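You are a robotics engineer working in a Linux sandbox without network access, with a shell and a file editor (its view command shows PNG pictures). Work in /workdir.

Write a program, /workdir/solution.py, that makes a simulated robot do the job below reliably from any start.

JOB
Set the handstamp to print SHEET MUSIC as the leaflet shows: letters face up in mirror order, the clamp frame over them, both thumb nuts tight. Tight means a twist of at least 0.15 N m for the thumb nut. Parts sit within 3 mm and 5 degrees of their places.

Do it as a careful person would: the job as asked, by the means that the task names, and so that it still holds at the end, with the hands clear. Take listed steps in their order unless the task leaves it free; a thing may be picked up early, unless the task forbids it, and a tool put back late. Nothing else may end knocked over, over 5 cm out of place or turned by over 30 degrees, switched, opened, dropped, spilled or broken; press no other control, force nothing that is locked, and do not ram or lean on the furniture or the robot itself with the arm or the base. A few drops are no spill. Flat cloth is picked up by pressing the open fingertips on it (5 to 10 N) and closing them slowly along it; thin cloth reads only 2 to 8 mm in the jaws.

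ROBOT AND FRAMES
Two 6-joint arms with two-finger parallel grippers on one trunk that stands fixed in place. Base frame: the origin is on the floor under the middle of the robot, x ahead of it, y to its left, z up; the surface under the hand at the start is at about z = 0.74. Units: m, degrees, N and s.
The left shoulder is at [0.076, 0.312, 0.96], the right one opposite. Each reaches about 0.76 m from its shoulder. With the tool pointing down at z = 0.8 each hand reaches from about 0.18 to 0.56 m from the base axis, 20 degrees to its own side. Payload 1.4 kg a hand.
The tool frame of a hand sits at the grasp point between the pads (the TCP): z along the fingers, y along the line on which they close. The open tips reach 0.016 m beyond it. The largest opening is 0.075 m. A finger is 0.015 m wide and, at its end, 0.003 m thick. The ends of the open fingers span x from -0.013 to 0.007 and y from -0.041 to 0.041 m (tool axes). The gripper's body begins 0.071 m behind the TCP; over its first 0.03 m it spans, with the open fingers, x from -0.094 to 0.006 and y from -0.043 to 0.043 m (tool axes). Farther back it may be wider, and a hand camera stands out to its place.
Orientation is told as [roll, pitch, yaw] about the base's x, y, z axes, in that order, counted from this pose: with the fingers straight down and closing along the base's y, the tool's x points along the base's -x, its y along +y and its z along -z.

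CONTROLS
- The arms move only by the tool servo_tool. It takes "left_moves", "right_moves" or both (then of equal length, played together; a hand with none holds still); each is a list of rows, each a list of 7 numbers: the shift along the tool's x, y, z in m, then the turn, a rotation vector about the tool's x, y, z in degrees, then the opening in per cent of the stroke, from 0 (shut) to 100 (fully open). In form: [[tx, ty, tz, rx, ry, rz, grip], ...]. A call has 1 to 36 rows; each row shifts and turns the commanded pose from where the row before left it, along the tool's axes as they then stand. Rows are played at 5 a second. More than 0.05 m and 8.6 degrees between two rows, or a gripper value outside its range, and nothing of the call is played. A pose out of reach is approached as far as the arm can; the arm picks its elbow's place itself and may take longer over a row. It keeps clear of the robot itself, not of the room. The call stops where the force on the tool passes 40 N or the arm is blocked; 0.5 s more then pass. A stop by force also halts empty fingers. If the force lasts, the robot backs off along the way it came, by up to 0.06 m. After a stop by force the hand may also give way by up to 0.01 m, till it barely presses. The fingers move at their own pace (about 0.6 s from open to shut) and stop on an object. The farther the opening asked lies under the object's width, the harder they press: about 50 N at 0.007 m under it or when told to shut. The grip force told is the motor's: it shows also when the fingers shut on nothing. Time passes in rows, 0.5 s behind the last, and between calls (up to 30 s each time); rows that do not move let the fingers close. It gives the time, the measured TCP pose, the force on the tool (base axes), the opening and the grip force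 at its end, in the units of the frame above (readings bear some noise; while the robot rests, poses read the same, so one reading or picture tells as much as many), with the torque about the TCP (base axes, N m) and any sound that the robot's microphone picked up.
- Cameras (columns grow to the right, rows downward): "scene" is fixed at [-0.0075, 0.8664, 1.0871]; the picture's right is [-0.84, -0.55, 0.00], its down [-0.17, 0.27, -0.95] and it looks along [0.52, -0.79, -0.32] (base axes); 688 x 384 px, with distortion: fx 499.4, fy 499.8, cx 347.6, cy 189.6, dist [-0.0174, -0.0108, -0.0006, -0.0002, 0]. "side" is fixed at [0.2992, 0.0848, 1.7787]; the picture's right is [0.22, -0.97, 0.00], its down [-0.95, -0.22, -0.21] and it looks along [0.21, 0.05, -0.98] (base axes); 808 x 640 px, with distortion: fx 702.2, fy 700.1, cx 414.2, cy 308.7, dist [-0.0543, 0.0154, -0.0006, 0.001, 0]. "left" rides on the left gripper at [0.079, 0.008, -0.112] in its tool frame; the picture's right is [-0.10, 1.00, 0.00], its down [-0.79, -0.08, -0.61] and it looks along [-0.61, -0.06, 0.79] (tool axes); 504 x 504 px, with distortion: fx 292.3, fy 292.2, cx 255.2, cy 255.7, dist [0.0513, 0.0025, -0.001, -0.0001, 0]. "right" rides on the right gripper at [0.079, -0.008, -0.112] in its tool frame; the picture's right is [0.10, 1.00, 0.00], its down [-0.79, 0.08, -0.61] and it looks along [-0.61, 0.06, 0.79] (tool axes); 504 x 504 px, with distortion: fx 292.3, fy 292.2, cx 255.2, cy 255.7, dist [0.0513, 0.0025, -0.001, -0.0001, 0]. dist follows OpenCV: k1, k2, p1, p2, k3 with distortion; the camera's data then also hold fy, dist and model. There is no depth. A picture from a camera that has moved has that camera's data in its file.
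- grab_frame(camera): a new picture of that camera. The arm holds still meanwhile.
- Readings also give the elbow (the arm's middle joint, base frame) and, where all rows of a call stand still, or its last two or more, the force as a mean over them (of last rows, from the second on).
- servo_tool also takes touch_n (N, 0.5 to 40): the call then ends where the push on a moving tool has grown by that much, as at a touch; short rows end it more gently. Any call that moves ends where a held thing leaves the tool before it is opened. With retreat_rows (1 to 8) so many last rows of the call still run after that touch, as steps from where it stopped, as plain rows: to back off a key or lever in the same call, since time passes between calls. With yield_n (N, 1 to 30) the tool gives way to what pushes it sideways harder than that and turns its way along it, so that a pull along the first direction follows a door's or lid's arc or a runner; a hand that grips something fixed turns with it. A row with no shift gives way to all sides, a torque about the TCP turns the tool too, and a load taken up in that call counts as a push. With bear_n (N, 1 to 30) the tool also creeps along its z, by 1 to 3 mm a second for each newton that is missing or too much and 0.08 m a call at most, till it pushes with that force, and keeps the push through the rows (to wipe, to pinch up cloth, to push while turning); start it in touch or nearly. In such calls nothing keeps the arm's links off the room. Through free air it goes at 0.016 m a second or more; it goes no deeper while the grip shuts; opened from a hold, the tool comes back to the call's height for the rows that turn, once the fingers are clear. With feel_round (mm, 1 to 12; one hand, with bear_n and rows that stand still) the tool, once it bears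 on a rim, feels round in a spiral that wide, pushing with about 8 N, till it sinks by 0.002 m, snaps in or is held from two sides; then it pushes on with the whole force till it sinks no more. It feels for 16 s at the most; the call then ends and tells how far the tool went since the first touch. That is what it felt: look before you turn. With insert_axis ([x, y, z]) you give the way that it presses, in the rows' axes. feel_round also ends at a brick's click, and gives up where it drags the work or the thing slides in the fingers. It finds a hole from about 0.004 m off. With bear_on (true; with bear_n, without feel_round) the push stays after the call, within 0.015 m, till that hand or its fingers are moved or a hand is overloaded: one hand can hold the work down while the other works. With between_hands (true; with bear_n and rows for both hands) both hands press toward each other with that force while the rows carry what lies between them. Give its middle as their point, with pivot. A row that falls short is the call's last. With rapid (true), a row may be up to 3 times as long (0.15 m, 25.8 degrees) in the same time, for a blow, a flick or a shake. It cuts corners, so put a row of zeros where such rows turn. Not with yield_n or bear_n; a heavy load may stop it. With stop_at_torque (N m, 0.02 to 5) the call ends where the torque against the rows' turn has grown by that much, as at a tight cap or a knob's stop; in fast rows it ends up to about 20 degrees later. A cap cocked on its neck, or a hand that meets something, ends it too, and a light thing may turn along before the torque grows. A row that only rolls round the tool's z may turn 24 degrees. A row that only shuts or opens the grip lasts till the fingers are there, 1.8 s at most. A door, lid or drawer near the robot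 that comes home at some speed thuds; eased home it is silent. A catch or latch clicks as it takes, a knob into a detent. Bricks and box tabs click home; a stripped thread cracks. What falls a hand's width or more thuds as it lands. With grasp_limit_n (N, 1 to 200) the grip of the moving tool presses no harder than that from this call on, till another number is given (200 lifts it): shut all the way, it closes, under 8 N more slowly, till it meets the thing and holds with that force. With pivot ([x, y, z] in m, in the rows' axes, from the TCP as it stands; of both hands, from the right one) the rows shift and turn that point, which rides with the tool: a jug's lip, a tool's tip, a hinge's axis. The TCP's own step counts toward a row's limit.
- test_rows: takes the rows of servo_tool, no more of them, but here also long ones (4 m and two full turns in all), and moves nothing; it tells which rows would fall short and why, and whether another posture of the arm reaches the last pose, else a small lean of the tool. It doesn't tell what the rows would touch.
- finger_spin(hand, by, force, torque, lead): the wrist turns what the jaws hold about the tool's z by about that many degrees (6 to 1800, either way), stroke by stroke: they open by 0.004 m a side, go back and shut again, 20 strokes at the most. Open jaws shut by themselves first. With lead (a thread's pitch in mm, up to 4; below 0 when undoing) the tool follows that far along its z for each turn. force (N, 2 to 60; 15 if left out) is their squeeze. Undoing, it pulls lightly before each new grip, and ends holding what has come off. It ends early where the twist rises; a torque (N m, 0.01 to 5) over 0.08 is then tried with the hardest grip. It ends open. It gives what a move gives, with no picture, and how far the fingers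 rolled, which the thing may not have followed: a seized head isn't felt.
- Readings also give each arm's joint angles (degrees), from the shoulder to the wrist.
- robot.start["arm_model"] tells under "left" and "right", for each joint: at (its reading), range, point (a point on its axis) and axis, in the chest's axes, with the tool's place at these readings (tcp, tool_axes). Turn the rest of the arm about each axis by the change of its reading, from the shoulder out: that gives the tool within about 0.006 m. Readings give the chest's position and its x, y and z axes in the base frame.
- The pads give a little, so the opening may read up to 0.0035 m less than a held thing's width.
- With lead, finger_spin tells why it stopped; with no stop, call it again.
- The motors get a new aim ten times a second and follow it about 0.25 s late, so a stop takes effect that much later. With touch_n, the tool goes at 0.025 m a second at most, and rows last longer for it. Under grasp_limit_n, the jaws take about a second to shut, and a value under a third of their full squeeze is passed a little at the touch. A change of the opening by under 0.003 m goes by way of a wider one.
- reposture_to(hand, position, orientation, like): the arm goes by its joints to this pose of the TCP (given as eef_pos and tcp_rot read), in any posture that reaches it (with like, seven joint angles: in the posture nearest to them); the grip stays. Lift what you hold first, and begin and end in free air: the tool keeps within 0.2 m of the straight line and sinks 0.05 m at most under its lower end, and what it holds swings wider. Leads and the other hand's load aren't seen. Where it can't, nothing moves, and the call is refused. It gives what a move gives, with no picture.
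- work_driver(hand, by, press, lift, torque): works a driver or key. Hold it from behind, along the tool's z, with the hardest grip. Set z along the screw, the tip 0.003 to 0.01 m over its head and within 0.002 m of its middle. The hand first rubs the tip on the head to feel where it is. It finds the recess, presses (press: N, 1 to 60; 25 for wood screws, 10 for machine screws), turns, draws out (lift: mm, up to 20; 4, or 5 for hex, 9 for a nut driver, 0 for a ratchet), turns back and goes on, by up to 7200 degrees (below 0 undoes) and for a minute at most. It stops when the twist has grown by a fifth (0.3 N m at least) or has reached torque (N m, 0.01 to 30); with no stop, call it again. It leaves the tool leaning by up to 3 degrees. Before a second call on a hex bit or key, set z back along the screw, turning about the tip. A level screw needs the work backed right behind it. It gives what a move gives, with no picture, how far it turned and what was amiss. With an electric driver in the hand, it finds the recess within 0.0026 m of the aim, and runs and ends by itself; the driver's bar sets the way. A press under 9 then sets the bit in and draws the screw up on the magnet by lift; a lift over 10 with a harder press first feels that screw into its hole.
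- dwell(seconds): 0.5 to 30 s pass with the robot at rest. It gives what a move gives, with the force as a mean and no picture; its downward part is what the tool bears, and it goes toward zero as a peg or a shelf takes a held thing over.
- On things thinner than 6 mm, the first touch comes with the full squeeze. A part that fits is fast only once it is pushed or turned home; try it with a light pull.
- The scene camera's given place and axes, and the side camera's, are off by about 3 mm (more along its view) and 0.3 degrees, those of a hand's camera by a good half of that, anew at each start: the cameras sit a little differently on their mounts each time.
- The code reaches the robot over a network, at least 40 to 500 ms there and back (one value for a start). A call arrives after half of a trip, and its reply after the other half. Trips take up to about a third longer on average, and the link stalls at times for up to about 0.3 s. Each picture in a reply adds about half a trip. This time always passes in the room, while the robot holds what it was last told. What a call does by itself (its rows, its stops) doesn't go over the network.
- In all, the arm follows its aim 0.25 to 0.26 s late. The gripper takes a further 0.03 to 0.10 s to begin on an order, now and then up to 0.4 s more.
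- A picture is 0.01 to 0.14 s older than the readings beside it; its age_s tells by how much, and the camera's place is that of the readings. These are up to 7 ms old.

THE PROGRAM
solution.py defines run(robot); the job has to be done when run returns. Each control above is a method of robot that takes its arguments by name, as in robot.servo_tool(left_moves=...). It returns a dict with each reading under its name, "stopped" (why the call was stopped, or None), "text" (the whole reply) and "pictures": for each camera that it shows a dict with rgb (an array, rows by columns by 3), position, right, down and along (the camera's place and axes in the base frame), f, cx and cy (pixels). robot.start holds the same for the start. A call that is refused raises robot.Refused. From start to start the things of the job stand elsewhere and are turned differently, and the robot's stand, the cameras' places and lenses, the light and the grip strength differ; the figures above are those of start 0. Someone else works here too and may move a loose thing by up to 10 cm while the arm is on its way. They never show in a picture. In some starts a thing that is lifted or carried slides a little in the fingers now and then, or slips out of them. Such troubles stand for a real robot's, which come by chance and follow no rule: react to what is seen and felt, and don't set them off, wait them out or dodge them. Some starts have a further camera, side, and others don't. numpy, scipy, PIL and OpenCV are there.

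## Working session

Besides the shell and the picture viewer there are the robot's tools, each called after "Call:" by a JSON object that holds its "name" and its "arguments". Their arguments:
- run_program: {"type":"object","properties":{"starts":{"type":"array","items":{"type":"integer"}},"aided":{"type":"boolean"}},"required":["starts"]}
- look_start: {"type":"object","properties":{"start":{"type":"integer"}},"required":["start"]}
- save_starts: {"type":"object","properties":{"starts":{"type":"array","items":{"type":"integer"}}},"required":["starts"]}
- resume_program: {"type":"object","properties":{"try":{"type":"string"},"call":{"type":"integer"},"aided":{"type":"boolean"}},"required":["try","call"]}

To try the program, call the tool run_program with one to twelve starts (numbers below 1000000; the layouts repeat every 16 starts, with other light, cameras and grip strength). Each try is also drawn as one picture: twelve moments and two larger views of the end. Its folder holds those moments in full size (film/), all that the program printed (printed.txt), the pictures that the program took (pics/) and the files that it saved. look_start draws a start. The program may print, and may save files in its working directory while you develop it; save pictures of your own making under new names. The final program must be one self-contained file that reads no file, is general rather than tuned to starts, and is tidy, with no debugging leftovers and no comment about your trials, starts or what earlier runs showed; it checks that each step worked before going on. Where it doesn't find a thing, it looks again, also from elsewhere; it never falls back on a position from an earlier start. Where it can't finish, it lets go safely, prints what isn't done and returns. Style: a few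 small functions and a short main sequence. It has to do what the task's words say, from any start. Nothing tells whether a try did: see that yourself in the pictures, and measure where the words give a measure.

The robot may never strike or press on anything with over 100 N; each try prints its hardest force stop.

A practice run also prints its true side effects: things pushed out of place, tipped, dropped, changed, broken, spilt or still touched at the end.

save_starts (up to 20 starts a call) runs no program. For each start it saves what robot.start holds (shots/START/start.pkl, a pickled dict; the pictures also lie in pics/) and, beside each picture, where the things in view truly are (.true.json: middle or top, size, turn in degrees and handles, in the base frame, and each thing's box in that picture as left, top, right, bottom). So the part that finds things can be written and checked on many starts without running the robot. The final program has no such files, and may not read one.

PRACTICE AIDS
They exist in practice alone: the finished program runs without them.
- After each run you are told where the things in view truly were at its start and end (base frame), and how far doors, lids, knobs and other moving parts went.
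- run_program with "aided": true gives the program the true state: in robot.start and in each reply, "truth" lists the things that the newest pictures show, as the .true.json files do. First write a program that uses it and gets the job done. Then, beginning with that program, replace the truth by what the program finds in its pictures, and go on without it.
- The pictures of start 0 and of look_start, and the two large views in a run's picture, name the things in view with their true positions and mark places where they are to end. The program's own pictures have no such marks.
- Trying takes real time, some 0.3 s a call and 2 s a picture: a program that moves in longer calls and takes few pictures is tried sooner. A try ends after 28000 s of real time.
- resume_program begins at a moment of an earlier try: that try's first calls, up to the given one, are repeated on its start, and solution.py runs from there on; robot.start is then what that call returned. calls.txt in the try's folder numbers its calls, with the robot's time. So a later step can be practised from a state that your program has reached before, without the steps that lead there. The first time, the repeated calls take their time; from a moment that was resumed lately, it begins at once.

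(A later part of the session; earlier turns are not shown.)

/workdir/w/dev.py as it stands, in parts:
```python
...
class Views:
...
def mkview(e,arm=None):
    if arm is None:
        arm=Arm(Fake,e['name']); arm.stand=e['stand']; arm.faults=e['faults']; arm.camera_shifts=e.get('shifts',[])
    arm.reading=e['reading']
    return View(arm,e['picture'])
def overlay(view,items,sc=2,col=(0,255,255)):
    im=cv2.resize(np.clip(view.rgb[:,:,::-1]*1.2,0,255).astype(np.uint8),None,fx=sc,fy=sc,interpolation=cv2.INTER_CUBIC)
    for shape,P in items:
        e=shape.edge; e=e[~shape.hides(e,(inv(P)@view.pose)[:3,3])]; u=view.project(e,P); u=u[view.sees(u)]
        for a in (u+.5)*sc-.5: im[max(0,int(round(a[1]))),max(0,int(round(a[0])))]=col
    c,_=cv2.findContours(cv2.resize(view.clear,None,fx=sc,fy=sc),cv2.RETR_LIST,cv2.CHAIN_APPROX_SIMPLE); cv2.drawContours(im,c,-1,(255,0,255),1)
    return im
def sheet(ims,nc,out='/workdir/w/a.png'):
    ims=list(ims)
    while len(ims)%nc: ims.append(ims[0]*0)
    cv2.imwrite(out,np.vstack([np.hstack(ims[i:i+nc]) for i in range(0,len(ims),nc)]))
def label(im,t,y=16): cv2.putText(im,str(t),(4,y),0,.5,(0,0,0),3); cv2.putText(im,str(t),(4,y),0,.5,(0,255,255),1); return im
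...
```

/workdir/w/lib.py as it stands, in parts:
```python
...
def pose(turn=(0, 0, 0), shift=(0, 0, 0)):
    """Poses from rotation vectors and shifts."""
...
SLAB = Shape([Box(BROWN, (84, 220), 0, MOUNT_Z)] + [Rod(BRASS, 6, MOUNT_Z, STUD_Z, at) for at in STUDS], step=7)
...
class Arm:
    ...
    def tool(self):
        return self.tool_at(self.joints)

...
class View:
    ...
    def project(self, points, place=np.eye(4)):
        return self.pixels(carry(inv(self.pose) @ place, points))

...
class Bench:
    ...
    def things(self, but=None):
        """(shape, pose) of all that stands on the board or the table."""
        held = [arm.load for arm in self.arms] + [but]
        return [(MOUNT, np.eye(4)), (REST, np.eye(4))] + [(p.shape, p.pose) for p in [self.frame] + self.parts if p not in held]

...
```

Call:
{"name": "run_program", "arguments": {"starts": [1,2,3,4,5,6,7,8,9,10,11,12]}}

```text
start 1: the program ran to its end; ended at 639 s after 273 calls; force stops 0; side effects: none; picture: runs/033_start1/film.png
truly, at the start (base frame, m): letter s block middle [0.342, 0.037, 0.758], turned 118.0 degrees; letter h block middle [0.524, 0.247, 0.765], turned -23.0 degrees; letter e block middle [0.378, -0.035, 0.758], turned 10.0 degrees; letter e block middle [0.707, -0.005, 0.758], turned 106.0 degrees; letter t block middle [0.623, 0.335, 0.765], turned 88.0 degrees; letter m block middle [0.396, 0.277, 0.758], turned -44.0 degrees; letter u block middle [0.574, -0.258, 0.765], turned 118.0 degrees; letter s block middle [0.648, -0.316, 0.765], turned -177.0 degrees; letter i block middle [0.371, 0.194, 0.758], turned 88.0 degrees; letter c block middle [0.501, -0.146, 0.765], turned -35.0 degrees; clamp frame middle [0.637, 0.0, 0.764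], turned -90.0 degrees; thumb nut middle [0.517, 0.366, 0.751], turned -169.0 degrees; thumb nut middle [0.507, -0.355, 0.754], turned 75.0 degrees; stamp mount middle [0.535, 0.0, 0.768], turned -90.0 degrees; stamp project board middle [0.565, 0.0, 0.743], turned -90.0 degrees
truly, at the end (base frame, m): letter s block middle [0.342, 0.037, 0.758], turned 118.0 degrees; letter h block middle [0.555, -0.022, 0.779], turned -90.0 degrees; letter e block middle [0.555, -0.001, 0.779], turned -90.0 degrees; letter e block middle [0.365, -0.063, 0.758], turned -171.0 degrees; letter t block middle [0.623, 0.335, 0.765], turned 88.0 degrees; letter m block middle [0.396, 0.277, 0.758], turned -44.0 degrees; letter u block middle [0.574, -0.258, 0.765], turned 118.0 degrees; letter s block middle [0.555, -0.043, 0.779], turned -90.0 degrees; letter i block middle [0.371, 0.194, 0.758], turned 88.0 degrees; letter c block middle [0.501, -0.146, 0.765], turned -35.0 degrees; clamp frame middle [0.636, 0.0, 0.764], turned -90.0 degrees; thumb nut middle [0.517, 0.366, 0.751], turned -169.0 degrees; thumb nut middle [0.507, -0.355, 0.754], turned 75.0 degrees; closet door middle [0.277, -0.816, 1.056], slid to 0.88 (shut 0.0, open 0.88)
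truly, parts that move: closet door slides from 0 (shut) to 880 (open) mm: 880 at the start, 880 to 880 on the way, 880 at the end
c110 v44 330s the letter E: it is no longer where it was
c167 v60 483s the letter E: it lies otherwise than it did
c171 v62 499s the letter E: it lies otherwise than it did
c174 v63 515s the letter E: it is no longer where it was
c219 v72 654s the letter E: no place to put it
c249 v78 751s the letter E: no place to put it
c272 v81 826s Stopped: the letter E could not be put in place. Not done: the letter E, the letter T, the letter M, the letter U, the letter S, the letter I, the letter C, the clamp frame, a thumb nut, a thumb nut.

start 2: the program ran to its end; ended at 818 s after 401 calls; force stops 0; side effects: none; picture: runs/033_start2/film.png
truly, at the start (base frame, m): letter s block middle [0.582, -0.159, 0.765], turned 156.0 degrees; letter h block middle [0.415, 0.326, 0.765], turned 65.0 degrees; letter e block middle [0.409, -0.203, 0.765], turned 135.0 degrees; letter e block middle [0.373, 0.084, 0.758], turned 72.0 degrees; letter t block middle [0.287, 0.144, 0.758], turned -145.0 degrees; letter m block middle [0.69, 0.269, 0.749], turned 144.0 degrees; letter u block middle [0.472, -0.177, 0.765], turned 75.0 degrees; letter s block middle [0.518, -0.231, 0.765], turned 91.0 degrees; letter i block middle [0.483, 0.363, 0.765], turned -107.0 degrees; letter c block middle [0.606, -0.247, 0.765], turned -76.0 degrees; clamp frame middle [0.587, 0.05, 0.764], turned -90.0 degrees; thumb nut middle [0.537, 0.398, 0.754], turned -104.0 degrees; thumb nut middle [0.575, -0.101, 0.754], turned -136.0 degrees; stamp mount middle [0.485, 0.05, 0.768], turned -90.0 degrees; stamp project board middle [0.515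, 0.05, 0.743], turned -90.0 degrees; frame rest middle [0.587, 0.05, 0.754], turned -90.0 degrees
truly, at the end (base frame, m): letter s block middle [0.582, -0.159, 0.765], turned 156.0 degrees; letter h block middle [0.503, 0.027, 0.779], turned -90.0 degrees; letter e block middle [0.503, 0.069, 0.779], turned -90.0 degrees; letter e block middle [0.503, 0.048, 0.779], turned -90.0 degrees; letter t block middle [0.287, 0.144, 0.758], turned -145.0 degrees; letter m block middle [0.279, -0.086, 0.758], turned -59.0 degrees; letter u block middle [0.472, -0.177, 0.765], turned 75.0 degrees; letter s block middle [0.503, 0.005, 0.779], turned 90.0 degrees; letter i block middle [0.483, 0.363, 0.765], turned -107.0 degrees; letter c block middle [0.606, -0.247, 0.765], turned -76.0 degrees; clamp frame middle [0.587, 0.05, 0.764], turned -90.0 degrees; thumb nut middle [0.537, 0.398, 0.754], turned -104.0 degrees; thumb nut middle [0.575, -0.101, 0.754], turned -136.0 degrees; closet door middle [0.227, -0.766, 1.056], slid to 0.88 (shut 0.0, open 0.88); pink t-shirt middle [0.539, -0.525, 0.775], its own corners (two of the hem, then the upper outer ends) [[0.458, -0.521, 0.742], [0.534, -0.502, 0.741], [0.555, -0.624, 0.741], [0.478, -0.452, 0.743]], the middle of its top edge [0.63, -0.578, 0.742], 17% lying open
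truly, parts that move: closet door slides from 0 (shut) to 880 (open) mm: 880 at the start, 880 to 880 on the way, 880 at the end
c151 v56 423s the letter E: it is no longer where it was
c170 v61 500s the letter E: it is no longer where it was
c176 v63 550s the letter E: it is no longer where it was
c179 v64 576s the letter E: it is no longer where it was
c214 v77 646s the letter T: it is no longer where it was
c230 v85 708s the letter T: it is no longer where it was
c240 v88 748s the letter T: no place to put it
c270 v95 832s the letter T: it is no longer where it was
c334 v126 1013s the letter T: it is no longer where it was
c400 v158 1165s the letter T: it is no longer where it was
c400 v158 1165s Stopped: the letter T could not be put in place. Not done: the letter T, the letter M, the letter U, the letter S, the letter I, the letter C, the clamp frame, a thumb nut, a thumb nut.

start 3: the program ran to its end; ended at 1374 s after 593 calls; force stops 0; side effects: none; picture: runs/033_start3/film.png
truly, at the start (base frame, m): letter s block middle [0.535, -0.057, 0.765], turned -102.0 degrees; letter h block middle [0.452, 0.444, 0.765], turned 63.0 degrees; letter e block middle [0.628, -0.095, 0.765], turned 25.0 degrees; letter e block middle [0.28, 0.245, 0.758], turned 156.0 degrees; letter t block middle [0.432, 0.382, 0.765], turned 172.0 degrees; letter m block middle [0.409, 0.182, 0.765], turned 59.0 degrees; letter u block middle [0.521, -0.259, 0.765], turned -176.0 degrees; letter s block middle [0.574, -0.231, 0.765], turned -141.0 degrees; letter i block middle [0.343, 0.361, 0.758], turned 161.0 degrees; letter c block middle [0.385, 0.064, 0.758], turned -177.0 degrees; clamp frame middle [0.587, 0.1, 0.764], turned -90.0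 degrees; thumb nut middle [0.562, 0.241, 0.754], turned 115.0 degrees; thumb nut middle [0.235, -0.203, 0.747], turned -84.0 degrees; stamp mount middle [0.485, 0.1, 0.768], turned -90.0 degrees; stamp project board middle [0.515, 0.1, 0.743], turned -90.0 degrees; frame rest middle [0.587, 0.1, 0.754], turned -90.0 degrees
truly, at the end (base frame, m): letter s block middle [0.463, 0.102, 0.779], turned -90.0 degrees; letter h block middle [0.502, 0.081, 0.779], turned 90.0 degrees; letter e block middle [0.503, 0.123, 0.779], turned -90.0 degrees; letter e block middle [0.503, 0.102, 0.779], turned -90.0 degrees; letter t block middle [0.503, 0.144, 0.779], turned -90.0 degrees; letter m block middle [0.463, 0.059, 0.779], turned -90.0 degrees; letter u block middle [0.463, 0.08, 0.779], turned -90.0 degrees; letter s block middle [0.502, 0.059, 0.779], turned -90.0 degrees; letter i block middle [0.463, 0.123, 0.779], turned -90.0 degrees; letter c block middle [0.463, 0.145, 0.779], turned -90.0 degrees; clamp frame middle [0.482, 0.101, 0.774], turned -90.0 degrees; thumb nut middle [0.483, 0.194, 0.784], turned 79.0 degrees; thumb nut middle [0.482, 0.01, 0.784], turned -120.0 degrees; closet door middle [0.227, -0.716, 1.056], slid to 0.88 (shut 0.0, open 0.88); pink t-shirt middle [0.539, -0.475, 0.775], its own corners (two of the hem, then the upper outer ends) [[0.458, -0.471, 0.742], [0.534, -0.452, 0.741], [0.555, -0.574, 0.741], [0.478, -0.402, 0.743]], the middle of its top edge [0.63, -0.528, 0.742], 17% lying open
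truly, parts that move: closet door slides from 0 (shut) to 880 (open) mm: 880 at the start, 880 to 880 on the way, 880 at the end
c160 v53 451s the letter E: it does not lie well in the fingers
c333 v95 933s the clamp frame: it is not where it was

start 4: the program ran to its end; ended at 1052 s after 563 calls; force stops 11, the hardest at 40 N; side effects: none; picture: runs/033_start4/film.png
truly, at the start (base frame, m): letter s block middle [0.401, 0.038, 0.758], turned 23.0 degrees; letter h block middle [0.456, 0.359, 0.765], turned -54.0 degrees; letter e block middle [0.451, -0.147, 0.765], turned 89.0 degrees; letter e block middle [0.404, 0.325, 0.758], turned -9.0 degrees; letter t block middle [0.667, 0.466, 0.765], turned -23.0 degrees; letter m block middle [0.476, 0.55, 0.765], turned -69.0 degrees; letter u block middle [0.386, 0.217, 0.758], turned -83.0 degrees; letter s block middle [0.504, -0.206, 0.758], turned -153.0 degrees; letter i block middle [0.459, 0.188, 0.765], turned -170.0 degrees; letter c block middle [0.642, -0.016, 0.765], turned 75.0 degrees; clamp frame middle [0.637, 0.2, 0.764], turned -90.0 degrees; thumb nut middle [0.436, 0.486, 0.75], turned 90.0 degrees; thumb nut middle [0.696, 0.019, 0.748], turned -42.0 degrees; closet door middle [0.277, -0.616, 1.056], slid to 0.88 (shut 0.0, open 0.88); pink t-shirt middle [0.589, -0.375, 0.775], its own corners (two of the hem, then the upper outer ends) [[0.508, -0.371, 0.742], [0.584, -0.352, 0.741], [0.605, -0.474, 0.741], [0.528, -0.302, 0.743]], the middle of its top edge [0.681, -0.428, 0.742], 17% lying open; stamp mount middle [0.535, 0.2, 0.768], turned -90.0 degrees
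truly, at the end (base frame, m): letter s block middle [0.513, 0.199, 0.779], turned 90.0 degrees; letter h block middle [0.553, 0.178, 0.779], turned 90.0 degrees; letter e block middle [0.553, 0.221, 0.779], turned -90.0 degrees; letter e block middle [0.553, 0.199, 0.779], turned -90.0 degrees; letter t block middle [0.553, 0.242, 0.779], turned -89.0 degrees; letter m block middle [0.514, 0.156, 0.779], turned -90.0 degrees; letter u block middle [0.513, 0.177, 0.779], turned -90.0 degrees; letter s block middle [0.553, 0.156, 0.779], turned 91.0 degrees; letter i block middle [0.513, 0.22, 0.779], turned -90.0 degrees; letter c block middle [0.513, 0.241, 0.779], turned -90.0 degrees; clamp frame middle [0.533, 0.199, 0.774], turned -89.0 degrees; thumb nut middle [0.533, 0.291, 0.784], turned 55.0 degrees; thumb nut middle [0.696, 0.019, 0.748], turned -42.0 degrees; closet door middle [0.277, -0.616, 1.056], slid to 0.88 (shut 0.0, open 0.88); pink t-shirt middle [0.589, -0.375, 0.775], its own corners (two of the hem, then the upper outer ends) [[0.508, -0.371, 0.742], [0.584, -0.352, 0.741], [0.605, -0.474, 0.741], [0.528, -0.302, 0.743]], the middle of its top edge [0.681, -0.428, 0.742], 17% lying open
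truly, parts that move: closet door slides from 0 (shut) to 880 (open) mm: 880 at the start, 880 to 880 on the way, 880 at the end
c185 v62 459s the letter E: it does not lie well in the fingers
c522 v135 1500s a thumb nut: it is no longer where it was
c523 v135 1501s a thumb nut: the left arm was stopped on its way
c526 v135 1505s a thumb nut: the left arm was stopped on its way
c532 v137 1518s a thumb nut: it is no longer where it was
c534 v138 1523s a thumb nut: it is no longer where it was
c538 v140 1537s a thumb nut: it is no longer where it was
c539 v140 1542s a thumb nut: the left arm was stopped on its way
c545 v141 1552s a thumb nut: the hand met something on its way down
c552 v143 1565s a thumb nut: the hand met something on its way down
c559 v145 1574s a thumb nut: the hand met something on its way down
c562 v145 1578s Stopped: a thumb nut could not be put in place. Not done: a thumb nut.

start 5: the program ran to its end; ended at 1798 s after 864 calls; force stops 0; side effects: none; picture: runs/033_start5/film.png
truly, at the start (base frame, m): letter s block middle [0.406, -0.359, 0.765], turned 116.0 degrees; letter h block middle [0.306, 0.209, 0.758], turned 162.0 degrees; letter e block middle [0.584, -0.273, 0.765], turned 57.0 degrees; letter e block middle [0.372, -0.083, 0.758], turned -146.0 degrees; letter t block middle [0.61, 0.299, 0.765], turned -25.0 degrees; letter m block middle [0.671, 0.064, 0.758], turned 30.0 degrees; letter u block middle [0.44, -0.216, 0.765], turned -13.0 degrees; letter s block middle [0.34, 0.058, 0.758], turned -79.0 degrees; letter i block middle [0.421, 0.271, 0.765], turned 164.0 degrees; letter c block middle [0.461, -0.353, 0.765], turned 63.0 degrees; clamp frame middle [0.587, 0.0, 0.764], turned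 -90.0 degrees; thumb nut middle [0.564, 0.222, 0.754], turned -52.0 degrees; thumb nut middle [0.399, 0.039, 0.754], turned 45.0 degrees; stamp mount middle [0.485, 0.0, 0.768], turned -90.0 degrees; pink t-shirt middle [0.539, -0.575, 0.775], its own corners (two of the hem, then the upper outer ends) [[0.458, -0.57, 0.742], [0.534, -0.552, 0.741], [0.555, -0.673, 0.741], [0.478, -0.502, 0.743]], the middle of its top edge [0.631, -0.628, 0.742], 17% lying open
truly, at the end (base frame, m): letter s block middle [0.504, -0.043, 0.779], turned 90.0 degrees; letter h block middle [0.504, -0.022, 0.779], turned 90.0 degrees; letter e block middle [0.504, 0.0, 0.779], turned -90.0 degrees; letter e block middle [0.504, 0.021, 0.779], turned -90.0 degrees; letter t block middle [0.504, 0.043, 0.779], turned -90.0 degrees; letter m block middle [0.464, -0.043, 0.779], turned -90.0 degrees; letter u block middle [0.464, -0.022, 0.779], turned -90.0 degrees; letter s block middle [0.464, 0.0, 0.779], turned -90.0 degrees; letter i block middle [0.465, 0.021, 0.779], turned 90.0 degrees; letter c block middle [0.464, 0.043, 0.779], turned -90.0 degrees; clamp frame middle [0.485, 0.0, 0.774], turned -90.0 degrees; thumb nut middle [0.484, -0.092, 0.784], turned -84.0 degrees; thumb nut middle [0.484, 0.092, 0.784], turned 16.0 degrees; closet door middle [0.227, -0.816, 1.056], slid to 0.88 (shut 0.0, open 0.88); pink t-shirt middle [0.539, -0.575, 0.775], its own corners (two of the hem, then the upper outer ends) [[0.458, -0.57, 0.742], [0.534, -0.552, 0.741], [0.555, -0.673, 0.741], [0.478, -0.502, 0.743]], the middle of its top edge [0.631, -0.628, 0.742], 17% lying open
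truly, parts that move: closet door slides from 0 (shut) to 880 (open) mm: 880 at the start, 880 to 880 on the way, 880 at the end
c266 v81 665s the letter U: it does not lie well in the fingers
c336 v100 897s the letter S: it did not go into its pocket
c392 v114 1108s the letter S: it did not go into its pocket
c448 v128 1297s the letter S: it did not go into its pocket
c491 v139 1447s the letter S: it did not go into its pocket

start 6: the program ran to its end; ended at 1663 s after 804 calls; force stops 0; side effects: none; picture: runs/033_start6/film.png
truly, at the start (base frame, m): letter s block middle [0.466, 0.037, 0.765], turned -5.0 degrees; letter h block middle [0.563, 0.348, 0.765], turned 55.0 degrees; letter e block middle [0.447, -0.17, 0.765], turned 80.0 degrees; letter e block middle [0.521, 0.283, 0.765], turned 76.0 degrees; letter t block middle [0.616, 0.502, 0.749], turned -48.0 degrees; letter m block middle [0.711, 0.316, 0.758], turned -95.0 degrees; letter u block middle [0.577, -0.218, 0.765], turned 14.0 degrees; letter s block middle [0.484, -0.291, 0.749], turned -173.0 degrees; letter i block middle [0.683, 0.359, 0.765], turned 27.0 degrees; letter c block middle [0.403, 0.134, 0.751], turned -100.0 degrees; clamp frame middle [0.637, 0.1, 0.764], turned -90.0 degrees; thumb nut middle [0.59, 0.256, 0.754], turned 85.0 degrees; thumb nut middle [0.725, 0.128, 0.747], turned 103.0 degrees; stamp mount middle [0.535, 0.1, 0.768], turned -90.0 degrees; stamp project board middle [0.565, 0.1, 0.743], turned -90.0 degrees; frame rest middle [0.637, 0.1, 0.754], turned -90.0 degrees
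truly, at the end (base frame, m): letter s block middle [0.552, 0.057, 0.779], turned 90.0 degrees; letter h block middle [0.552, 0.079, 0.779], turned -90.0 degrees; letter e block middle [0.552, 0.122, 0.779], turned -90.0 degrees; letter e block middle [0.552, 0.1, 0.779], turned -90.0 degrees; letter t block middle [0.552, 0.143, 0.779], turned -90.0 degrees; letter m block middle [0.512, 0.057, 0.779], turned -90.0 degrees; letter u block middle [0.512, 0.079, 0.779], turned -90.0 degrees; letter s block middle [0.512, 0.1, 0.779], turned -90.0 degrees; letter i block middle [0.512, 0.122, 0.779], turned -90.0 degrees; letter c block middle [0.513, 0.143, 0.779], turned -91.0 degrees; clamp frame middle [0.533, 0.1, 0.774], turned -90.0 degrees; thumb nut middle [0.533, 0.192, 0.784], turned 52.0 degrees; thumb nut middle [0.532, 0.008, 0.784], turned 67.0 degrees; closet door middle [0.277, -0.716, 1.056], slid to 0.88 (shut 0.0, open 0.88); pink t-shirt middle [0.589, -0.475, 0.775], its own corners (two of the hem, then the upper outer ends) [[0.508, -0.471, 0.742], [0.584, -0.452, 0.741], [0.605, -0.574, 0.741], [0.528, -0.402, 0.743]], the middle of its top edge [0.68, -0.528, 0.742], 17% lying open
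truly, parts that move: closet door slides from 0 (shut) to 880 (open) mm: 880 at the start, 880 to 880 on the way, 880 at the end
c118 v45 308s the letter H: it does not lie well in the fingers
c215 v65 509s the letter E: it does not lie well in the fingers
c359 v97 915s the letter S: it is no longer where it was
c633 v151 1784s a thumb nut: it is no longer where it was

start 7: the program ran to its end; ended at 881 s after 441 calls; force stops 0; side effects: none; picture: runs/033_start7/film.png
truly, at the start (base frame, m): letter s block middle [0.364, -0.066, 0.758], turned 151.0 degrees; letter h block middle [0.587, 0.389, 0.765], turned 174.0 degrees; letter e block middle [0.625, -0.051, 0.765], turned 15.0 degrees; letter e block middle [0.392, 0.538, 0.758], turned 136.0 degrees; letter t block middle [0.508, 0.316, 0.765], turned 145.0 degrees; letter m block middle [0.328, 0.451, 0.758], turned -23.0 degrees; letter u block middle [0.486, -0.018, 0.765], turned 20.0 degrees; letter s block middle [0.607, -0.14, 0.765], turned -145.0 degrees; letter i block middle [0.684, 0.389, 0.749], turned -158.0 degrees; letter c block middle [0.315, 0.151, 0.758], turned -51.0 degrees; clamp frame middle [0.587, 0.15, 0.764], turned -90.0 degrees; thumb nut middle [0.617, 0.306, 0.754], turned 169.0 degrees; thumb nut middle [0.413, 0.184, 0.754], turned -25.0 degrees; pink t-shirt middle [0.539, -0.425, 0.775], its own corners (two of the hem, then the upper outer ends) [[0.458, -0.421, 0.742], [0.534, -0.402, 0.741], [0.555, -0.524, 0.741], [0.478, -0.352, 0.743]], the middle of its top edge [0.63, -0.478, 0.742], 17% lying open; closet door middle [0.227, -0.666, 1.056], slid to 0.88 (shut 0.0, open 0.88); stamp mount middle [0.485, 0.15, 0.768], turned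 -90.0 degrees
truly, at the end (base frame, m): letter s block middle [0.463, 0.148, 0.779], turned -90.0 degrees; letter h block middle [0.504, 0.127, 0.779], turned 90.0 degrees; letter e block middle [0.504, 0.17, 0.779], turned -90.0 degrees; letter e block middle [0.504, 0.148, 0.779], turned -90.0 degrees; letter t block middle [0.504, 0.191, 0.779], turned -90.0 degrees; letter m block middle [0.464, 0.105, 0.779], turned -90.0 degrees; letter u block middle [0.464, 0.126, 0.779], turned -90.0 degrees; letter s block middle [0.504, 0.105, 0.779], turned -89.0 degrees; letter i block middle [0.26, 0.09, 0.749], turned 59.0 degrees; letter c block middle [0.315, 0.151, 0.758], turned -51.0 degrees; clamp frame middle [0.587, 0.15, 0.764], turned -90.0 degrees; thumb nut middle [0.617, 0.305, 0.754], turned 169.0 degrees; thumb nut middle [0.413, 0.184, 0.754], turned -25.0 degrees; closet door middle [0.227, -0.666, 1.056], slid to 0.88 (shut 0.0, open 0.88); pink t-shirt middle [0.539, -0.425, 0.775], its own corners (two of the hem, then the upper outer ends) [[0.458, -0.421, 0.742], [0.534, -0.402, 0.741], [0.555, -0.524, 0.741], [0.478, -0.352, 0.743]], the middle of its top edge [0.63, -0.478, 0.742], 17% lying open
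truly, parts that move: closet door slides from 0 (shut) to 880 (open) mm: 880 at the start, 880 to 880 on the way, 880 at the end
c122 v48 351s the letter H: it does not lie well in the fingers
c151 v53 448s the letter H: the fingers did not get hold of it
c244 v73 669s the letter E: the fingers did not get hold of it
c335 v97 976s the letter U: it did not go into its pocket
c387 v109 1137s the letter I: the fingers did not get hold of it
c397 v111 1161s the letter I: the fingers did not get hold of it
c407 v113 1184s the letter I: the fingers did not get hold of it
c417 v115 1215s the letter I: the fingers did not get hold of it
c427 v117 1240s the letter I: the fingers did not get hold of it
c437 v119 1263s the letter I: the fingers did not get hold of it
c440 v120 1268s Stopped: the letter I could not be put in place. Not done: the letter I, the letter C, the clamp frame, a thumb nut, a thumb nut.

start 8: the program ran to its end; ended at 445 s after 172 calls; force stops 0; side effects: none; picture: runs/033_start8/film.png
truly, at the start (base frame, m): letter s block middle [0.517, -0.336, 0.749], turned -78.0 degrees; letter h block middle [0.495, 0.198, 0.765], turned 58.0 degrees; letter e block middle [0.71, -0.009, 0.758], turned -56.0 degrees; letter e block middle [0.472, 0.297, 0.765], turned 32.0 degrees; letter t block middle [0.659, 0.345, 0.765], turned 7.0 degrees; letter m block middle [0.584, 0.403, 0.765], turned 60.0 degrees; letter u block middle [0.712, 0.076, 0.758], turned 133.0 degrees; letter s block middle [0.384, 0.129, 0.758], turned 20.0 degrees; letter i block middle [0.605, 0.267, 0.765], turned 174.0 degrees; letter c block middle [0.449, -0.221, 0.765], turned 11.0 degrees; clamp frame middle [0.637, 0.05, 0.764], turned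 -90.0 degrees; thumb nut middle [0.439, 0.239, 0.751], turned 113.0 degrees; thumb nut middle [0.554, -0.307, 0.754], turned -4.0 degrees; stamp mount middle [0.535, 0.05, 0.768], turned -90.0 degrees; stamp project board middle [0.565, 0.05, 0.743], turned -90.0 degrees; frame rest middle [0.637, 0.05, 0.754], turned -90.0 degrees
truly, at the end (base frame, m): letter s block middle [0.373, -0.05, 0.758], turned 87.0 degrees; letter h block middle [0.431, -0.016, 0.749], turned 95.0 degrees; letter e block middle [0.71, -0.009, 0.758], turned -56.0 degrees; letter e block middle [0.472, 0.297, 0.765], turned 32.0 degrees; letter t block middle [0.659, 0.345, 0.765], turned 7.0 degrees; letter m block middle [0.584, 0.403, 0.765], turned 60.0 degrees; letter u block middle [0.712, 0.076, 0.758], turned 133.0 degrees; letter s block middle [0.554, 0.007, 0.779], turned 90.0 degrees; letter i block middle [0.605, 0.267, 0.765], turned 174.0 degrees; letter c block middle [0.449, -0.221, 0.765], turned 11.0 degrees; clamp frame middle [0.637, 0.05, 0.764], turned -90.0 degrees; thumb nut middle [0.439, 0.239, 0.751], turned 114.0 degrees; thumb nut middle [0.554, -0.307, 0.754], turned -4.0 degrees; closet door middle [0.277, -0.766, 1.056], slid to 0.88 (shut 0.0, open 0.88); pink t-shirt middle [0.589, -0.525, 0.775], its own corners (two of the hem, then the upper outer ends) [[0.508, -0.521, 0.742], [0.584, -0.502, 0.741], [0.605, -0.624, 0.741], [0.528, -0.452, 0.743]], the middle of its top edge [0.68, -0.578, 0.742], 17% lying open
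truly, parts that move: closet door slides from 0 (shut) to 880 (open) mm: 880 at the start, 880 to 880 on the way, 880 at the end
c100 v44 307s the letter H: it is no longer where it was
c139 v53 480s the letter H: it is no longer where it was
c168 v60 563s the letter H: the fingers did not get hold of it
c171 v61 571s Stopped: the letter H could not be put in place. Not done: the letter H, the letter E, the letter E, the letter T, the letter M, the letter U, the letter S, the letter I, the letter C, the clamp frame, a thumb nut, a thumb nut.

start 9: the program ran to its end; ended at 915 s after 453 calls; force stops 0; side effects: none; picture: runs/033_start9/film.png
truly, at the start (base frame, m): letter s block middle [0.492, -0.288, 0.765], turned -137.0 degrees; letter h block middle [0.36, 0.342, 0.758], turned 66.0 degrees; letter e block middle [0.422, -0.089, 0.765], turned -122.0 degrees; letter e block middle [0.619, 0.191, 0.765], turned 45.0 degrees; letter t block middle [0.516, 0.278, 0.765], turned 125.0 degrees; letter m block middle [0.527, 0.448, 0.749], turned 97.0 degrees; letter u block middle [0.671, -0.212, 0.758], turned -88.0 degrees; letter s block middle [0.586, -0.278, 0.765], turned -161.0 degrees; letter i block middle [0.476, 0.274, 0.765], turned -18.0 degrees; letter c block middle [0.412, -0.234, 0.765], turned -93.0 degrees; clamp frame middle [0.587, 0.05, 0.764], turned -90.0 degrees; thumb nut middle [0.401, 0.118, 0.754], turned -151.0 degrees; thumb nut middle [0.543, -0.097, 0.754], turned 123.0 degrees; pink t-shirt middle [0.539, -0.525, 0.775], its own corners (two of the hem, then the upper outer ends) [[0.458, -0.521, 0.742], [0.534, -0.502, 0.741], [0.555, -0.624, 0.741], [0.478, -0.452, 0.743]], the middle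 of its top edge [0.63, -0.578, 0.742], 17% lying open; stamp mount middle [0.485, 0.05, 0.768], turned -90.0 degrees; stamp project board middle [0.515, 0.05, 0.743], turned -90.0 degrees
truly, at the end (base frame, m): letter s block middle [0.463, 0.047, 0.779], turned -90.0 degrees; letter h block middle [0.503, 0.026, 0.779], turned -90.0 degrees; letter e block middle [0.503, 0.068, 0.779], turned -90.0 degrees; letter e block middle [0.503, 0.048, 0.779], turned -90.0 degrees; letter t block middle [0.503, 0.09, 0.779], turned -90.0 degrees; letter m block middle [0.462, 0.004, 0.779], turned -90.0 degrees; letter u block middle [0.462, 0.025, 0.779], turned -90.0 degrees; letter s block middle [0.503, 0.004, 0.779], turned -91.0 degrees; letter i block middle [0.463, 0.069, 0.779], turned -91.0 degrees; letter c block middle [0.463, 0.091, 0.779], turned -90.0 degrees; clamp frame middle [0.357, 0.028, 0.743], turned -90.0 degrees; thumb nut middle [0.405, 0.117, 0.754], turned -150.0 degrees; thumb nut middle [0.543, -0.097, 0.754], turned 123.0 degrees; closet door middle [0.227, -0.766, 1.056], slid to 0.88 (shut 0.0, open 0.88); pink t-shirt middle [0.539, -0.525, 0.775], its own corners (two of the hem, then the upper outer ends) [[0.458, -0.521, 0.742], [0.534, -0.502, 0.741], [0.555, -0.624, 0.741], [0.478, -0.452, 0.743]], the middle of its top edge [0.63, -0.578, 0.742], 17% lying open
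truly, parts that move: closet door slides from 0 (shut) to 880 (open) mm: 880 at the start, 880 to 880 on the way, 880 at the end
c214 v67 584s the letter M: the fingers did not get hold of it
c379 v105 1001s the clamp frame: no place to put it
c392 v108 1033s the clamp frame: it is not where it was
c398 v110 1053s the clamp frame: it is not where it was
c404 v112 1075s the clamp frame: it is not where it was
c410 v114 1094s the clamp frame: it is not where it was
c416 v116 1115s the clamp frame: it is not where it was
c422 v118 1133s the clamp frame: it is not where it was
c428 v120 1153s the clamp frame: it is not where it was
c434 v122 1173s the clamp frame: it is not where it was
c440 v124 1192s the clamp frame: it is not where it was
c446 v126 1215s the clamp frame: it is not where it was
c452 v128 1237s the clamp frame: it is not where it was
c452 v128 1237s Stopped: the clamp frame could not be put in place. Not done: the clamp frame, a thumb nut, a thumb nut.

start 10: the program ran to its end; ended at 391 s after 155 calls; force stops 0; side effects: none; picture: runs/033_start10/film.png
truly, at the start (base frame, m): letter s block middle [0.448, -0.061, 0.765], turned 13.0 degrees; letter h block middle [0.683, 0.357, 0.751], turned 65.0 degrees; letter e block middle [0.41, -0.199, 0.765], turned 100.0 degrees; letter e block middle [0.351, 0.126, 0.758], turned -27.0 degrees; letter t block middle [0.41, 0.486, 0.765], turned 46.0 degrees; letter m block middle [0.305, 0.309, 0.758], turned -72.0 degrees; letter u block middle [0.55, -0.176, 0.765], turned -116.0 degrees; letter s block middle [0.382, 0.033, 0.758], turned 170.0 degrees; letter i block middle [0.423, 0.419, 0.765], turned -57.0 degrees; letter c block middle [0.473, -0.253, 0.758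], turned -39.0 degrees; clamp frame middle [0.587, 0.15, 0.764], turned -90.0 degrees; thumb nut middle [0.48, 0.53, 0.747], turned -167.0 degrees; thumb nut middle [0.407, -0.112, 0.754], turned -133.0 degrees; pink t-shirt middle [0.539, -0.425, 0.775], its own corners (two of the hem, then the upper outer ends) [[0.458, -0.421, 0.742], [0.534, -0.402, 0.741], [0.555, -0.524, 0.741], [0.478, -0.352, 0.743]], the middle of its top edge [0.63, -0.478, 0.742], 17% lying open; stamp mount middle [0.485, 0.15, 0.768], turned -90.0 degrees; stamp project board middle [0.515, 0.15, 0.743], turned -90.0 degrees
truly, at the end (base frame, m): letter s block middle [0.447, -0.062, 0.765], turned 12.0 degrees; letter h block middle [0.683, 0.357, 0.751], turned 65.0 degrees; letter e block middle [0.41, -0.199, 0.765], turned 100.0 degrees; letter e block middle [0.351, 0.126, 0.758], turned -27.0 degrees; letter t block middle [0.41, 0.486, 0.765], turned 46.0 degrees; letter m block middle [0.305, 0.309, 0.758], turned -72.0 degrees; letter u block middle [0.55, -0.176, 0.765], turned -116.0 degrees; letter s block middle [0.505, 0.106, 0.779], turned 90.0 degrees; letter i block middle [0.423, 0.419, 0.765], turned -57.0 degrees; letter c block middle [0.473, -0.253, 0.758], turned -39.0 degrees; clamp frame middle [0.564, -0.083, 0.754], turned -4.0 degrees; thumb nut middle [0.48, 0.53, 0.747], turned -167.0 degrees; thumb nut middle [0.407, -0.112, 0.754], turned -133.0 degrees; closet door middle [0.227, -0.666, 1.056], slid to 0.88 (shut 0.0, open 0.88); pink t-shirt middle [0.539, -0.425, 0.775], its own corners (two of the hem, then the upper outer ends) [[0.458, -0.421, 0.742], [0.534, -0.402, 0.741], [0.555, -0.524, 0.741], [0.478, -0.352, 0.743]], the middle of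 its top edge [0.63, -0.478, 0.742], 17% lying open
truly, parts that move: closet door slides from 0 (shut) to 880 (open) mm: 880 at the start, 880 to 880 on the way, 880 at the end
c111 v47 355s the letter H: it is no longer where it was
c115 v50 387s the letter H: it is no longer where it was
c117 v51 414s the letter H: it is no longer where it was
c121 v53 450s the letter H: it is no longer where it was
c128 v57 499s the letter H: it lies otherwise than it did
c130 v58 536s the letter H: it is no longer where it was
c152 v62 625s the letter H: it is no longer where it was
c154 v63 631s Stopped: the letter H could not be put in place. Not done: the letter H, the letter E, the letter E, the letter T, the letter M, the letter U, the letter S, the letter I, the letter C, the clamp frame, a thumb nut, a thumb nut.

start 11: the program ran to its end; ended at 975 s after 529 calls; force stops 0; side effects: none; picture: runs/033_start11/film.png
truly, at the start (base frame, m): letter s block middle [0.509, -0.307, 0.765], turned -20.0 degrees; letter h block middle [0.668, 0.209, 0.758], turned -22.0 degrees; letter e block middle [0.331, -0.028, 0.758], turned 98.0 degrees; letter e block middle [0.452, 0.198, 0.765], turned 7.0 degrees; letter t block middle [0.574, 0.15, 0.765], turned -158.0 degrees; letter m block middle [0.673, 0.126, 0.749], turned 52.0 degrees; letter u block middle [0.661, -0.211, 0.758], turned -54.0 degrees; letter s block middle [0.475, -0.408, 0.765], turned -132.0 degrees; letter i block middle [0.457, 0.25, 0.765], turned -108.0 degrees; letter c block middle [0.373, -0.308, 0.749], turned -100.0 degrees; clamp frame middle [0.587, -0.05, 0.764], turned -90.0 degrees; thumb nut middle [0.397, -0.002, 0.754], turned 110.0 degrees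; thumb nut middle [0.405, -0.172, 0.754], turned -72.0 degrees; stamp mount middle [0.485, -0.05, 0.768], turned -90.0 degrees; stamp project board middle [0.515, -0.05, 0.743], turned -90.0 degrees; frame rest middle [0.587, -0.05, 0.754], turned -90.0 degrees
truly, at the end (base frame, m): letter s block middle [0.464, -0.052, 0.779], turned 90.0 degrees; letter h block middle [0.504, -0.073, 0.779], turned -90.0 degrees; letter e block middle [0.504, -0.031, 0.779], turned -90.0 degrees; letter e block middle [0.504, -0.052, 0.779], turned -90.0 degrees; letter t block middle [0.504, -0.009, 0.779], turned -89.0 degrees; letter m block middle [0.464, -0.095, 0.779], turned -90.0 degrees; letter u block middle [0.464, -0.073, 0.779], turned -90.0 degrees; letter s block middle [0.504, -0.095, 0.779], turned -90.0 degrees; letter i block middle [0.464, -0.031, 0.779], turned 90.0 degrees; letter c block middle [0.253, -0.02, 0.749], turned -118.0 degrees; clamp frame middle [0.587, -0.05, 0.764], turned -90.0 degrees; thumb nut middle [0.397, -0.002, 0.754], turned 110.0 degrees; thumb nut middle [0.405, -0.172, 0.754], turned -72.0 degrees; closet door middle [0.227, -0.866, 1.056], slid to 0.88 (shut 0.0, open 0.88); pink t-shirt middle [0.539, -0.625, 0.775], its own corners (two of the hem, then the upper outer ends) [[0.458, -0.621, 0.742], [0.534, -0.602, 0.741], [0.555, -0.724, 0.741], [0.478, -0.552, 0.743]], the middle of its top edge [0.63, -0.678, 0.742], 17% lying open
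truly, parts that move: closet door slides from 0 (shut) to 880 (open) mm: 880 at the start, 880 to 880 on the way, 880 at the end
c134 v52 391s the letter H: it did not go into its pocket
c305 v88 746s the letter M: no place to put it
c360 v99 890s the letter M: it does not lie well in the fingers
c489 v128 1251s the letter C: the fingers did not get hold of it
c499 v130 1281s the letter C: the fingers did not get hold of it
c511 v133 1308s the letter C: the fingers did not get hold of it
c523 v136 1338s the letter C: the fingers did not get hold of it
c528 v138 1345s Stopped: the letter C could not be put in place. Not done: the letter C, the clamp frame, a thumb nut, a thumb nut.

start 12: the program ran to its end; ended at 2574 s after 1080 calls; force stops 0; side effects: none; picture: runs/033_start12/film.png
truly, at the start (base frame, m): letter s block middle [0.485, -0.26, 0.765], turned -176.0 degrees; letter h block middle [0.57, 0.348, 0.765], turned -79.0 degrees; letter e block middle [0.421, -0.095, 0.749], turned -52.0 degrees; letter e block middle [0.446, 0.338, 0.765], turned 18.0 degrees; letter t block middle [0.41, 0.221, 0.751], turned -71.0 degrees; letter m block middle [0.63, 0.259, 0.765], turned 169.0 degrees; letter u block middle [0.388, -0.326, 0.758], turned -29.0 degrees; letter s block middle [0.402, 0.096, 0.751], turned 117.0 degrees; letter i block middle [0.437, 0.388, 0.758], turned 102.0 degrees; letter c block middle [0.455, -0.384, 0.758], turned 145.0 degrees; clamp frame middle [0.637, 0.0, 0.764], turned -90.0 degrees; thumb nut middle [0.596, 0.178, 0.754], turned 83.0 degrees; thumb nut middle [0.715, -0.107, 0.747], turned -106.0 degrees; stamp mount middle [0.535, 0.0, 0.768], turned -90.0 degrees
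truly, at the end (base frame, m): letter s block middle [0.544, -0.056, 0.779], turned 90.0 degrees; letter h block middle [0.544, -0.034, 0.779], turned 90.0 degrees; letter e block middle [0.545, 0.009, 0.779], turned -90.0 degrees; letter e block middle [0.544, -0.013, 0.779], turned -90.0 degrees; letter t block middle [0.545, 0.03, 0.779], turned -90.0 degrees; letter m block middle [0.505, -0.056, 0.779], turned -90.0 degrees; letter u block middle [0.505, -0.034, 0.779], turned -90.0 degrees; letter s block middle [0.505, -0.013, 0.779], turned -90.0 degrees; letter i block middle [0.505, 0.008, 0.779], turned -90.0 degrees; letter c block middle [0.505, 0.03, 0.779], turned -90.0 degrees; clamp frame middle [0.45, 0.039, 0.759], turned -90.0 degrees; thumb nut middle [0.596, 0.176, 0.754], turned 84.0 degrees; thumb nut middle [0.715, -0.107, 0.747], turned -106.0 degrees; closet door middle [0.277, -0.816, 1.056], slid to 0.88 (shut 0.0, open 0.88)
truly, parts that move: closet door slides from 0 (shut) to 880 (open) mm: 880 at the start, 880 to 880 on the way, 880 at the end
c143 v55 462s the letter H: it did not go into its pocket
c209 v73 610s the letter E: it did not go into its pocket
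c276 v89 802s the letter E: it did not go into its pocket
c322 v101 1002s the letter E: it lies otherwise than it did
c473 v136 1450s the letter M: it did not go into its pocket
c511 v147 1573s the letter M: it did not go into its pocket
c572 v162 1749s the letter U: it did not go into its pocket
c619 v175 1877s the letter U: it did not go into its pocket
c661 v187 2004s the letter U: it did not go into its pocket
c785 v219 2359s the letter C: it did not go into its pocket
c841 v233 2532s the letter C: it did not go into its pocket
c883 v244 2677s the letter C: it did not go into its pocket
c940 v258 2842s the letter C: it did not go into its pocket
c1004 v273 2999s the clamp frame: no place to put it
c1019 v276 3032s the clamp frame: it is not where it was
c1025 v278 3056s the clamp frame: it is not where it was
c1031 v280 3081s the clamp frame: it is not where it was
c1037 v282 3105s the clamp frame: it is not where it was
c1043 v284 3130s the clamp frame: it is not where it was
c1049 v286 3152s the clamp frame: it is not where it was
c1055 v288 3173s the clamp frame: it is not where it was
c1061 v290 3197s the clamp frame: it is not where it was
c1067 v292 3221s the clamp frame: it is not where it was
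c1073 v294 3245s the clamp frame: it is not where it was
c1079 v296 3269s the clamp frame: it is not where it was
c1079 v296 3269s Stopped: the clamp frame could not be put in place. Not done: the clamp frame, a thumb nut, a thumb nut.
```

```bash
cd /workdir
grep -v "held\|turn " runs/033_start1/log.txt | cut -c1-210; echo; grep -v "held\|turn " runs/033_start10/log.txt | cut -c1-210
```

```text
== step0 call 73 t 164.8 cpu 22
the letter S | C[ -33 -147] E[-156  -34] S[-192   38] U[  39 -260] E[173  -6] S[ 113 -315] n[ -29 -356] T[ 89 338] H[-11 249] n[-18 369] M[-139  279]
c73 v35 197s take right BLOCK S [ 113. -315.   18.] up1.00 sl35c sk0
c82 v37 215s seat_block [ 20. -43.  32.] sl36c sk-0
== step1 call 90 t 198.9 cpu 23
the letter H | C[ -33 -147] E[-156  -34] S[-192   38] U[  39 -260] E[173  -6] n[ -29 -356] T[ 89 338] H[-11 249] n[-18 369] M[-139  279]
c90 v39 244s take left BLOCK H [-11. 249.  17.] up1.00 sl40c sk0
c98 v41 264s seat_block [ 20. -22.  32.] sl42c sk1
== step2 call 108 t 236.5 cpu 24
the letter E | C[ -33 -147] E[-156  -34] S[-192   38] U[  39 -260] E[173  -6] n[ -29 -356] T[ 89 338] n[-18 369] M[-139  279]
c108 v43 321s fetch BLOCK E [173.  -6.  11.] up1.00
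c108 v43 323s take left BLOCK E [173.  -6.  11.] up1.00 sl57c sk4
c110 v44 330s the letter E: it is no longer where it was
c110 v44 331s take left BLOCK E [-156.  -34.   11.] up1.00 sl35c sk-0
c118 v46 348s set_down [-170.  -60.   11.] up1.00 sl31c sk-0
c125 v47 371s take left BLOCK E [-167.  -64.   11.] up1.00 sl34c sk-0
c132 v49 384s set_down [-170.  -60.   11.] up1.00 sl35c sk-1
c139 v50 400s take left BLOCK E [-169.  -64.   11.] up1.00 sl34c sk0
c146 v52 411s seat_block [20.  0. 32.] sl37c sk-1
== step3 call 156 t 322.0 cpu 35
the letter E | C[ -33 -147] S[-192   38] U[  39 -260] n[ -29 -356] T[ 89 338] n[-18 369] M[-139  279]
c156 v54 445s search [-170.  -60.    0.]
c164 v58 472s fetch BLOCK E [172.  -9.  10.] up1.00
c164 v58 473s take left BLOCK E [172.  -9.  10.] up1.00 sl56c sk5
c167 v60 483s the letter E: it lies otherwise than it did
c167 v60 484s fetch BLOCK E [192. -19.  14.] up1.00
c167 v60 486s take right BLOCK E [192. -19.  14.] up1.00 sl58c sk-22
c171 v62 499s the letter E: it lies otherwise than it did
c171 v62 500s fetch BLOCK E [172.  -1.  11.] up1.00
c171 v62 501s take left BLOCK E [172.  -1.  11.] up1.00 sl57c sk3
c174 v63 515s the letter E: it is no longer where it was
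c177 v64 529s fetch BLOCK E [173.  -4.  10.] up1.00
c177 v64 533s take left BLOCK E [173.  -4.  10.] up1.00 sl56c sk5
c186 v65 551s set_down [-50. 200.  18.] up1.00 sl55c sk5
c194 v66 563s search [-50. 200.   0.]
c196 v67 594s fetch BLOCK None [-36. 125.  19.] up-1.00
c196 v67 595s take left BLOCK None [-36. 125.  19.] up-1.00 sl49c sk-0
c203 v68 609s set_down [-170.  -60.   10.] up-1.00 sl50c sk0
c210 v69 630s take right BLOCK None [-168.  -62.   11.] up-1.00 sl49c sk-0
c219 v72 654s the letter E: no place to put it
c219 v72 654s set_down [-50. 200.  17.] up-1.00 sl55c sk0
c226 v73 686s fetch BLOCK None [-41. 203.  17.] up-1.00
c226 v73 687s take right BLOCK None [-41. 203.  17.] up-1.00 sl49c sk0
c235 v75 705s set_down [-170.  -60.   10.] up-1.00 sl48c sk1
c242 v76 731s take right BLOCK None [-172.  -58.   11.] up-1.00 sl50c sk-0
c249 v78 751s the letter E: no place to put it
c249 v78 751s set_down [-50. 200.  17.] up-1.00 sl54c sk-0
c257 v79 784s fetch BLOCK None [-48. 203.  19.] up-1.00
c257 v79 785s take left BLOCK None [-48. 203.  19.] up-1.00 sl33c sk-0
c264 v80 809s set_down [-170.  -60.   10.] up-1.00 sl32c sk0
c272 v81 826s Stopped: the letter E could not be put in place. Not done: the letter E, the letter T, the letter M, the letter U, the letter S, the letter I, the letter C, the clamp frame, a thumb nut, a thumb n
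== end call 273 t 638.5 cpu 118

== step0 call 79 t 162.9 cpu 23
the letter S | S[ -39 -210] n[ -80 -262] U[  65 -326] C[ -13 -403] S[-104 -117] E[ -76 -350] E[-137  -25] M[-180  161] b[200 209] n[ -7 384] T[-77 338] I[-65 271] b[180 211]
c79 v38 220s take left BLOCK S [-104. -117.   10.] up1.00 sl6c sk0
c87 v40 233s seat_block [ 20. -43.  32.] sl7c sk-0
== step1 call 109 t 217.3 cpu 25
the letter H | S[ -39 -210] n[ -80 -262] U[  65 -326] C[ -13 -403] E[ -76 -350] E[-137  -25] M[-180  161] b[200 209] n[ -7 384] T[-77 338] I[-65 271] b[180 211]
c109 v46 344s take left BLOCK None [180. 211.   2.] up-0.12 sl38c sk-0
c111 v47 355s the letter H: it is no longer where it was
c111 v47 371s fetch BLOCK None [200. 209.   2.] up-0.12
c111 v47 372s take left BLOCK None [200. 209.   2.] up-0.12 sl36c sk-0
c115 v50 387s the letter H: it is no longer where it was
c115 v50 399s take left BLOCK None [217. 207.   9.] up-0.13 sl40c sk16
c117 v51 414s the letter H: it is no longer where it was
c117 v51 414s search [217. 207.   0.]
c119 v52 435s fetch BLOCK None [200. 207.   3.] up-0.12
c119 v52 437s take left BLOCK None [200. 207.   3.] up-0.12 sl35c sk0
c121 v53 450s the letter H: it is no longer where it was
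c121 v53 450s search [200. 207.   0.]
c125 v55 485s fetch BLOCK None [201. 209.   2.] up-0.13
c125 v55 487s take left BLOCK None [201. 209.   2.] up-0.13 sl36c sk-0
c128 v57 499s the letter H: it lies otherwise than it did
c128 v57 519s fetch BLOCK None [193. 206.  -7.] up-0.11
c128 v57 524s take left BLOCK None [193. 206.  -7.] up-0.11 sl34c sk0
c130 v58 536s the letter H: it is no longer where it was
c132 v58 538s search [193. 206.  -0.]
c134 v59 571s fetch BLOCK None [140.  21.  18.] up-1.00
c134 v59 573s take left BLOCK None [140.  21.  18.] up-1.00 sl57c sk-25
c142 v60 590s set_down [  50. -200.   17.] up-1.00 sl57c sk-24
c150 v61 616s fetch BLOCK None [223. 205.   5.] up-0.13
c150 v61 617s take left BLOCK None [223. 205.   5.] up-0.13 sl42c sk-0
c152 v62 625s the letter H: it is no longer where it was
c152 v62 625s search [223. 205.   0.]
c154 v63 631s Stopped: the letter H could not be put in place. Not done: the letter H, the letter E, the letter E, the letter T, the letter M, the letter U, the letter S, the letter I, the letter C, the clamp f
== end call 155 t 391.4 cpu 133
```

```bash
cd /workdir/w; cat > t43.py <<'EOF'
"""t43.py run "[ids]" scale ncols : views with the bench state known right after each (from the next view's record)"""
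from dev import *
V=Views(sys.argv[1]); ims=[]; sc=float(sys.argv[3]); after=len(sys.argv)>5
for k in eval(sys.argv[2]):
    e=V[k]; v=mkview(e); b=V[min(k+1,len(V)-1)]['bench'] if after else e['bench']
    items=[(s,p) for s,p in b.things()[2:]]+[(SLAB,np.eye(4))]
    im=overlay(v,items,sc,(255,255,0))
    if e['load']:
        for a in v.project(getattr(lib,e['load'][0]).edge,v.arm.tool@e['load'][1])*sc: cv2.circle(im,tuple(a.round().astype(int).tolist()),0,(0,0,255),-1)
    ims.append(label(im[:int(370*sc)],f"{k} c{e['call']} {e['name']} {v.pose[:3,3].round()}"))
sheet(ims,int(sys.argv[4]))
EOF
OMP_NUM_THREADS=1 python3 t43.py 033_start10 "[46,47,49,50,52,56,57,61,62]" 1 3
```

```text
(no output)
```

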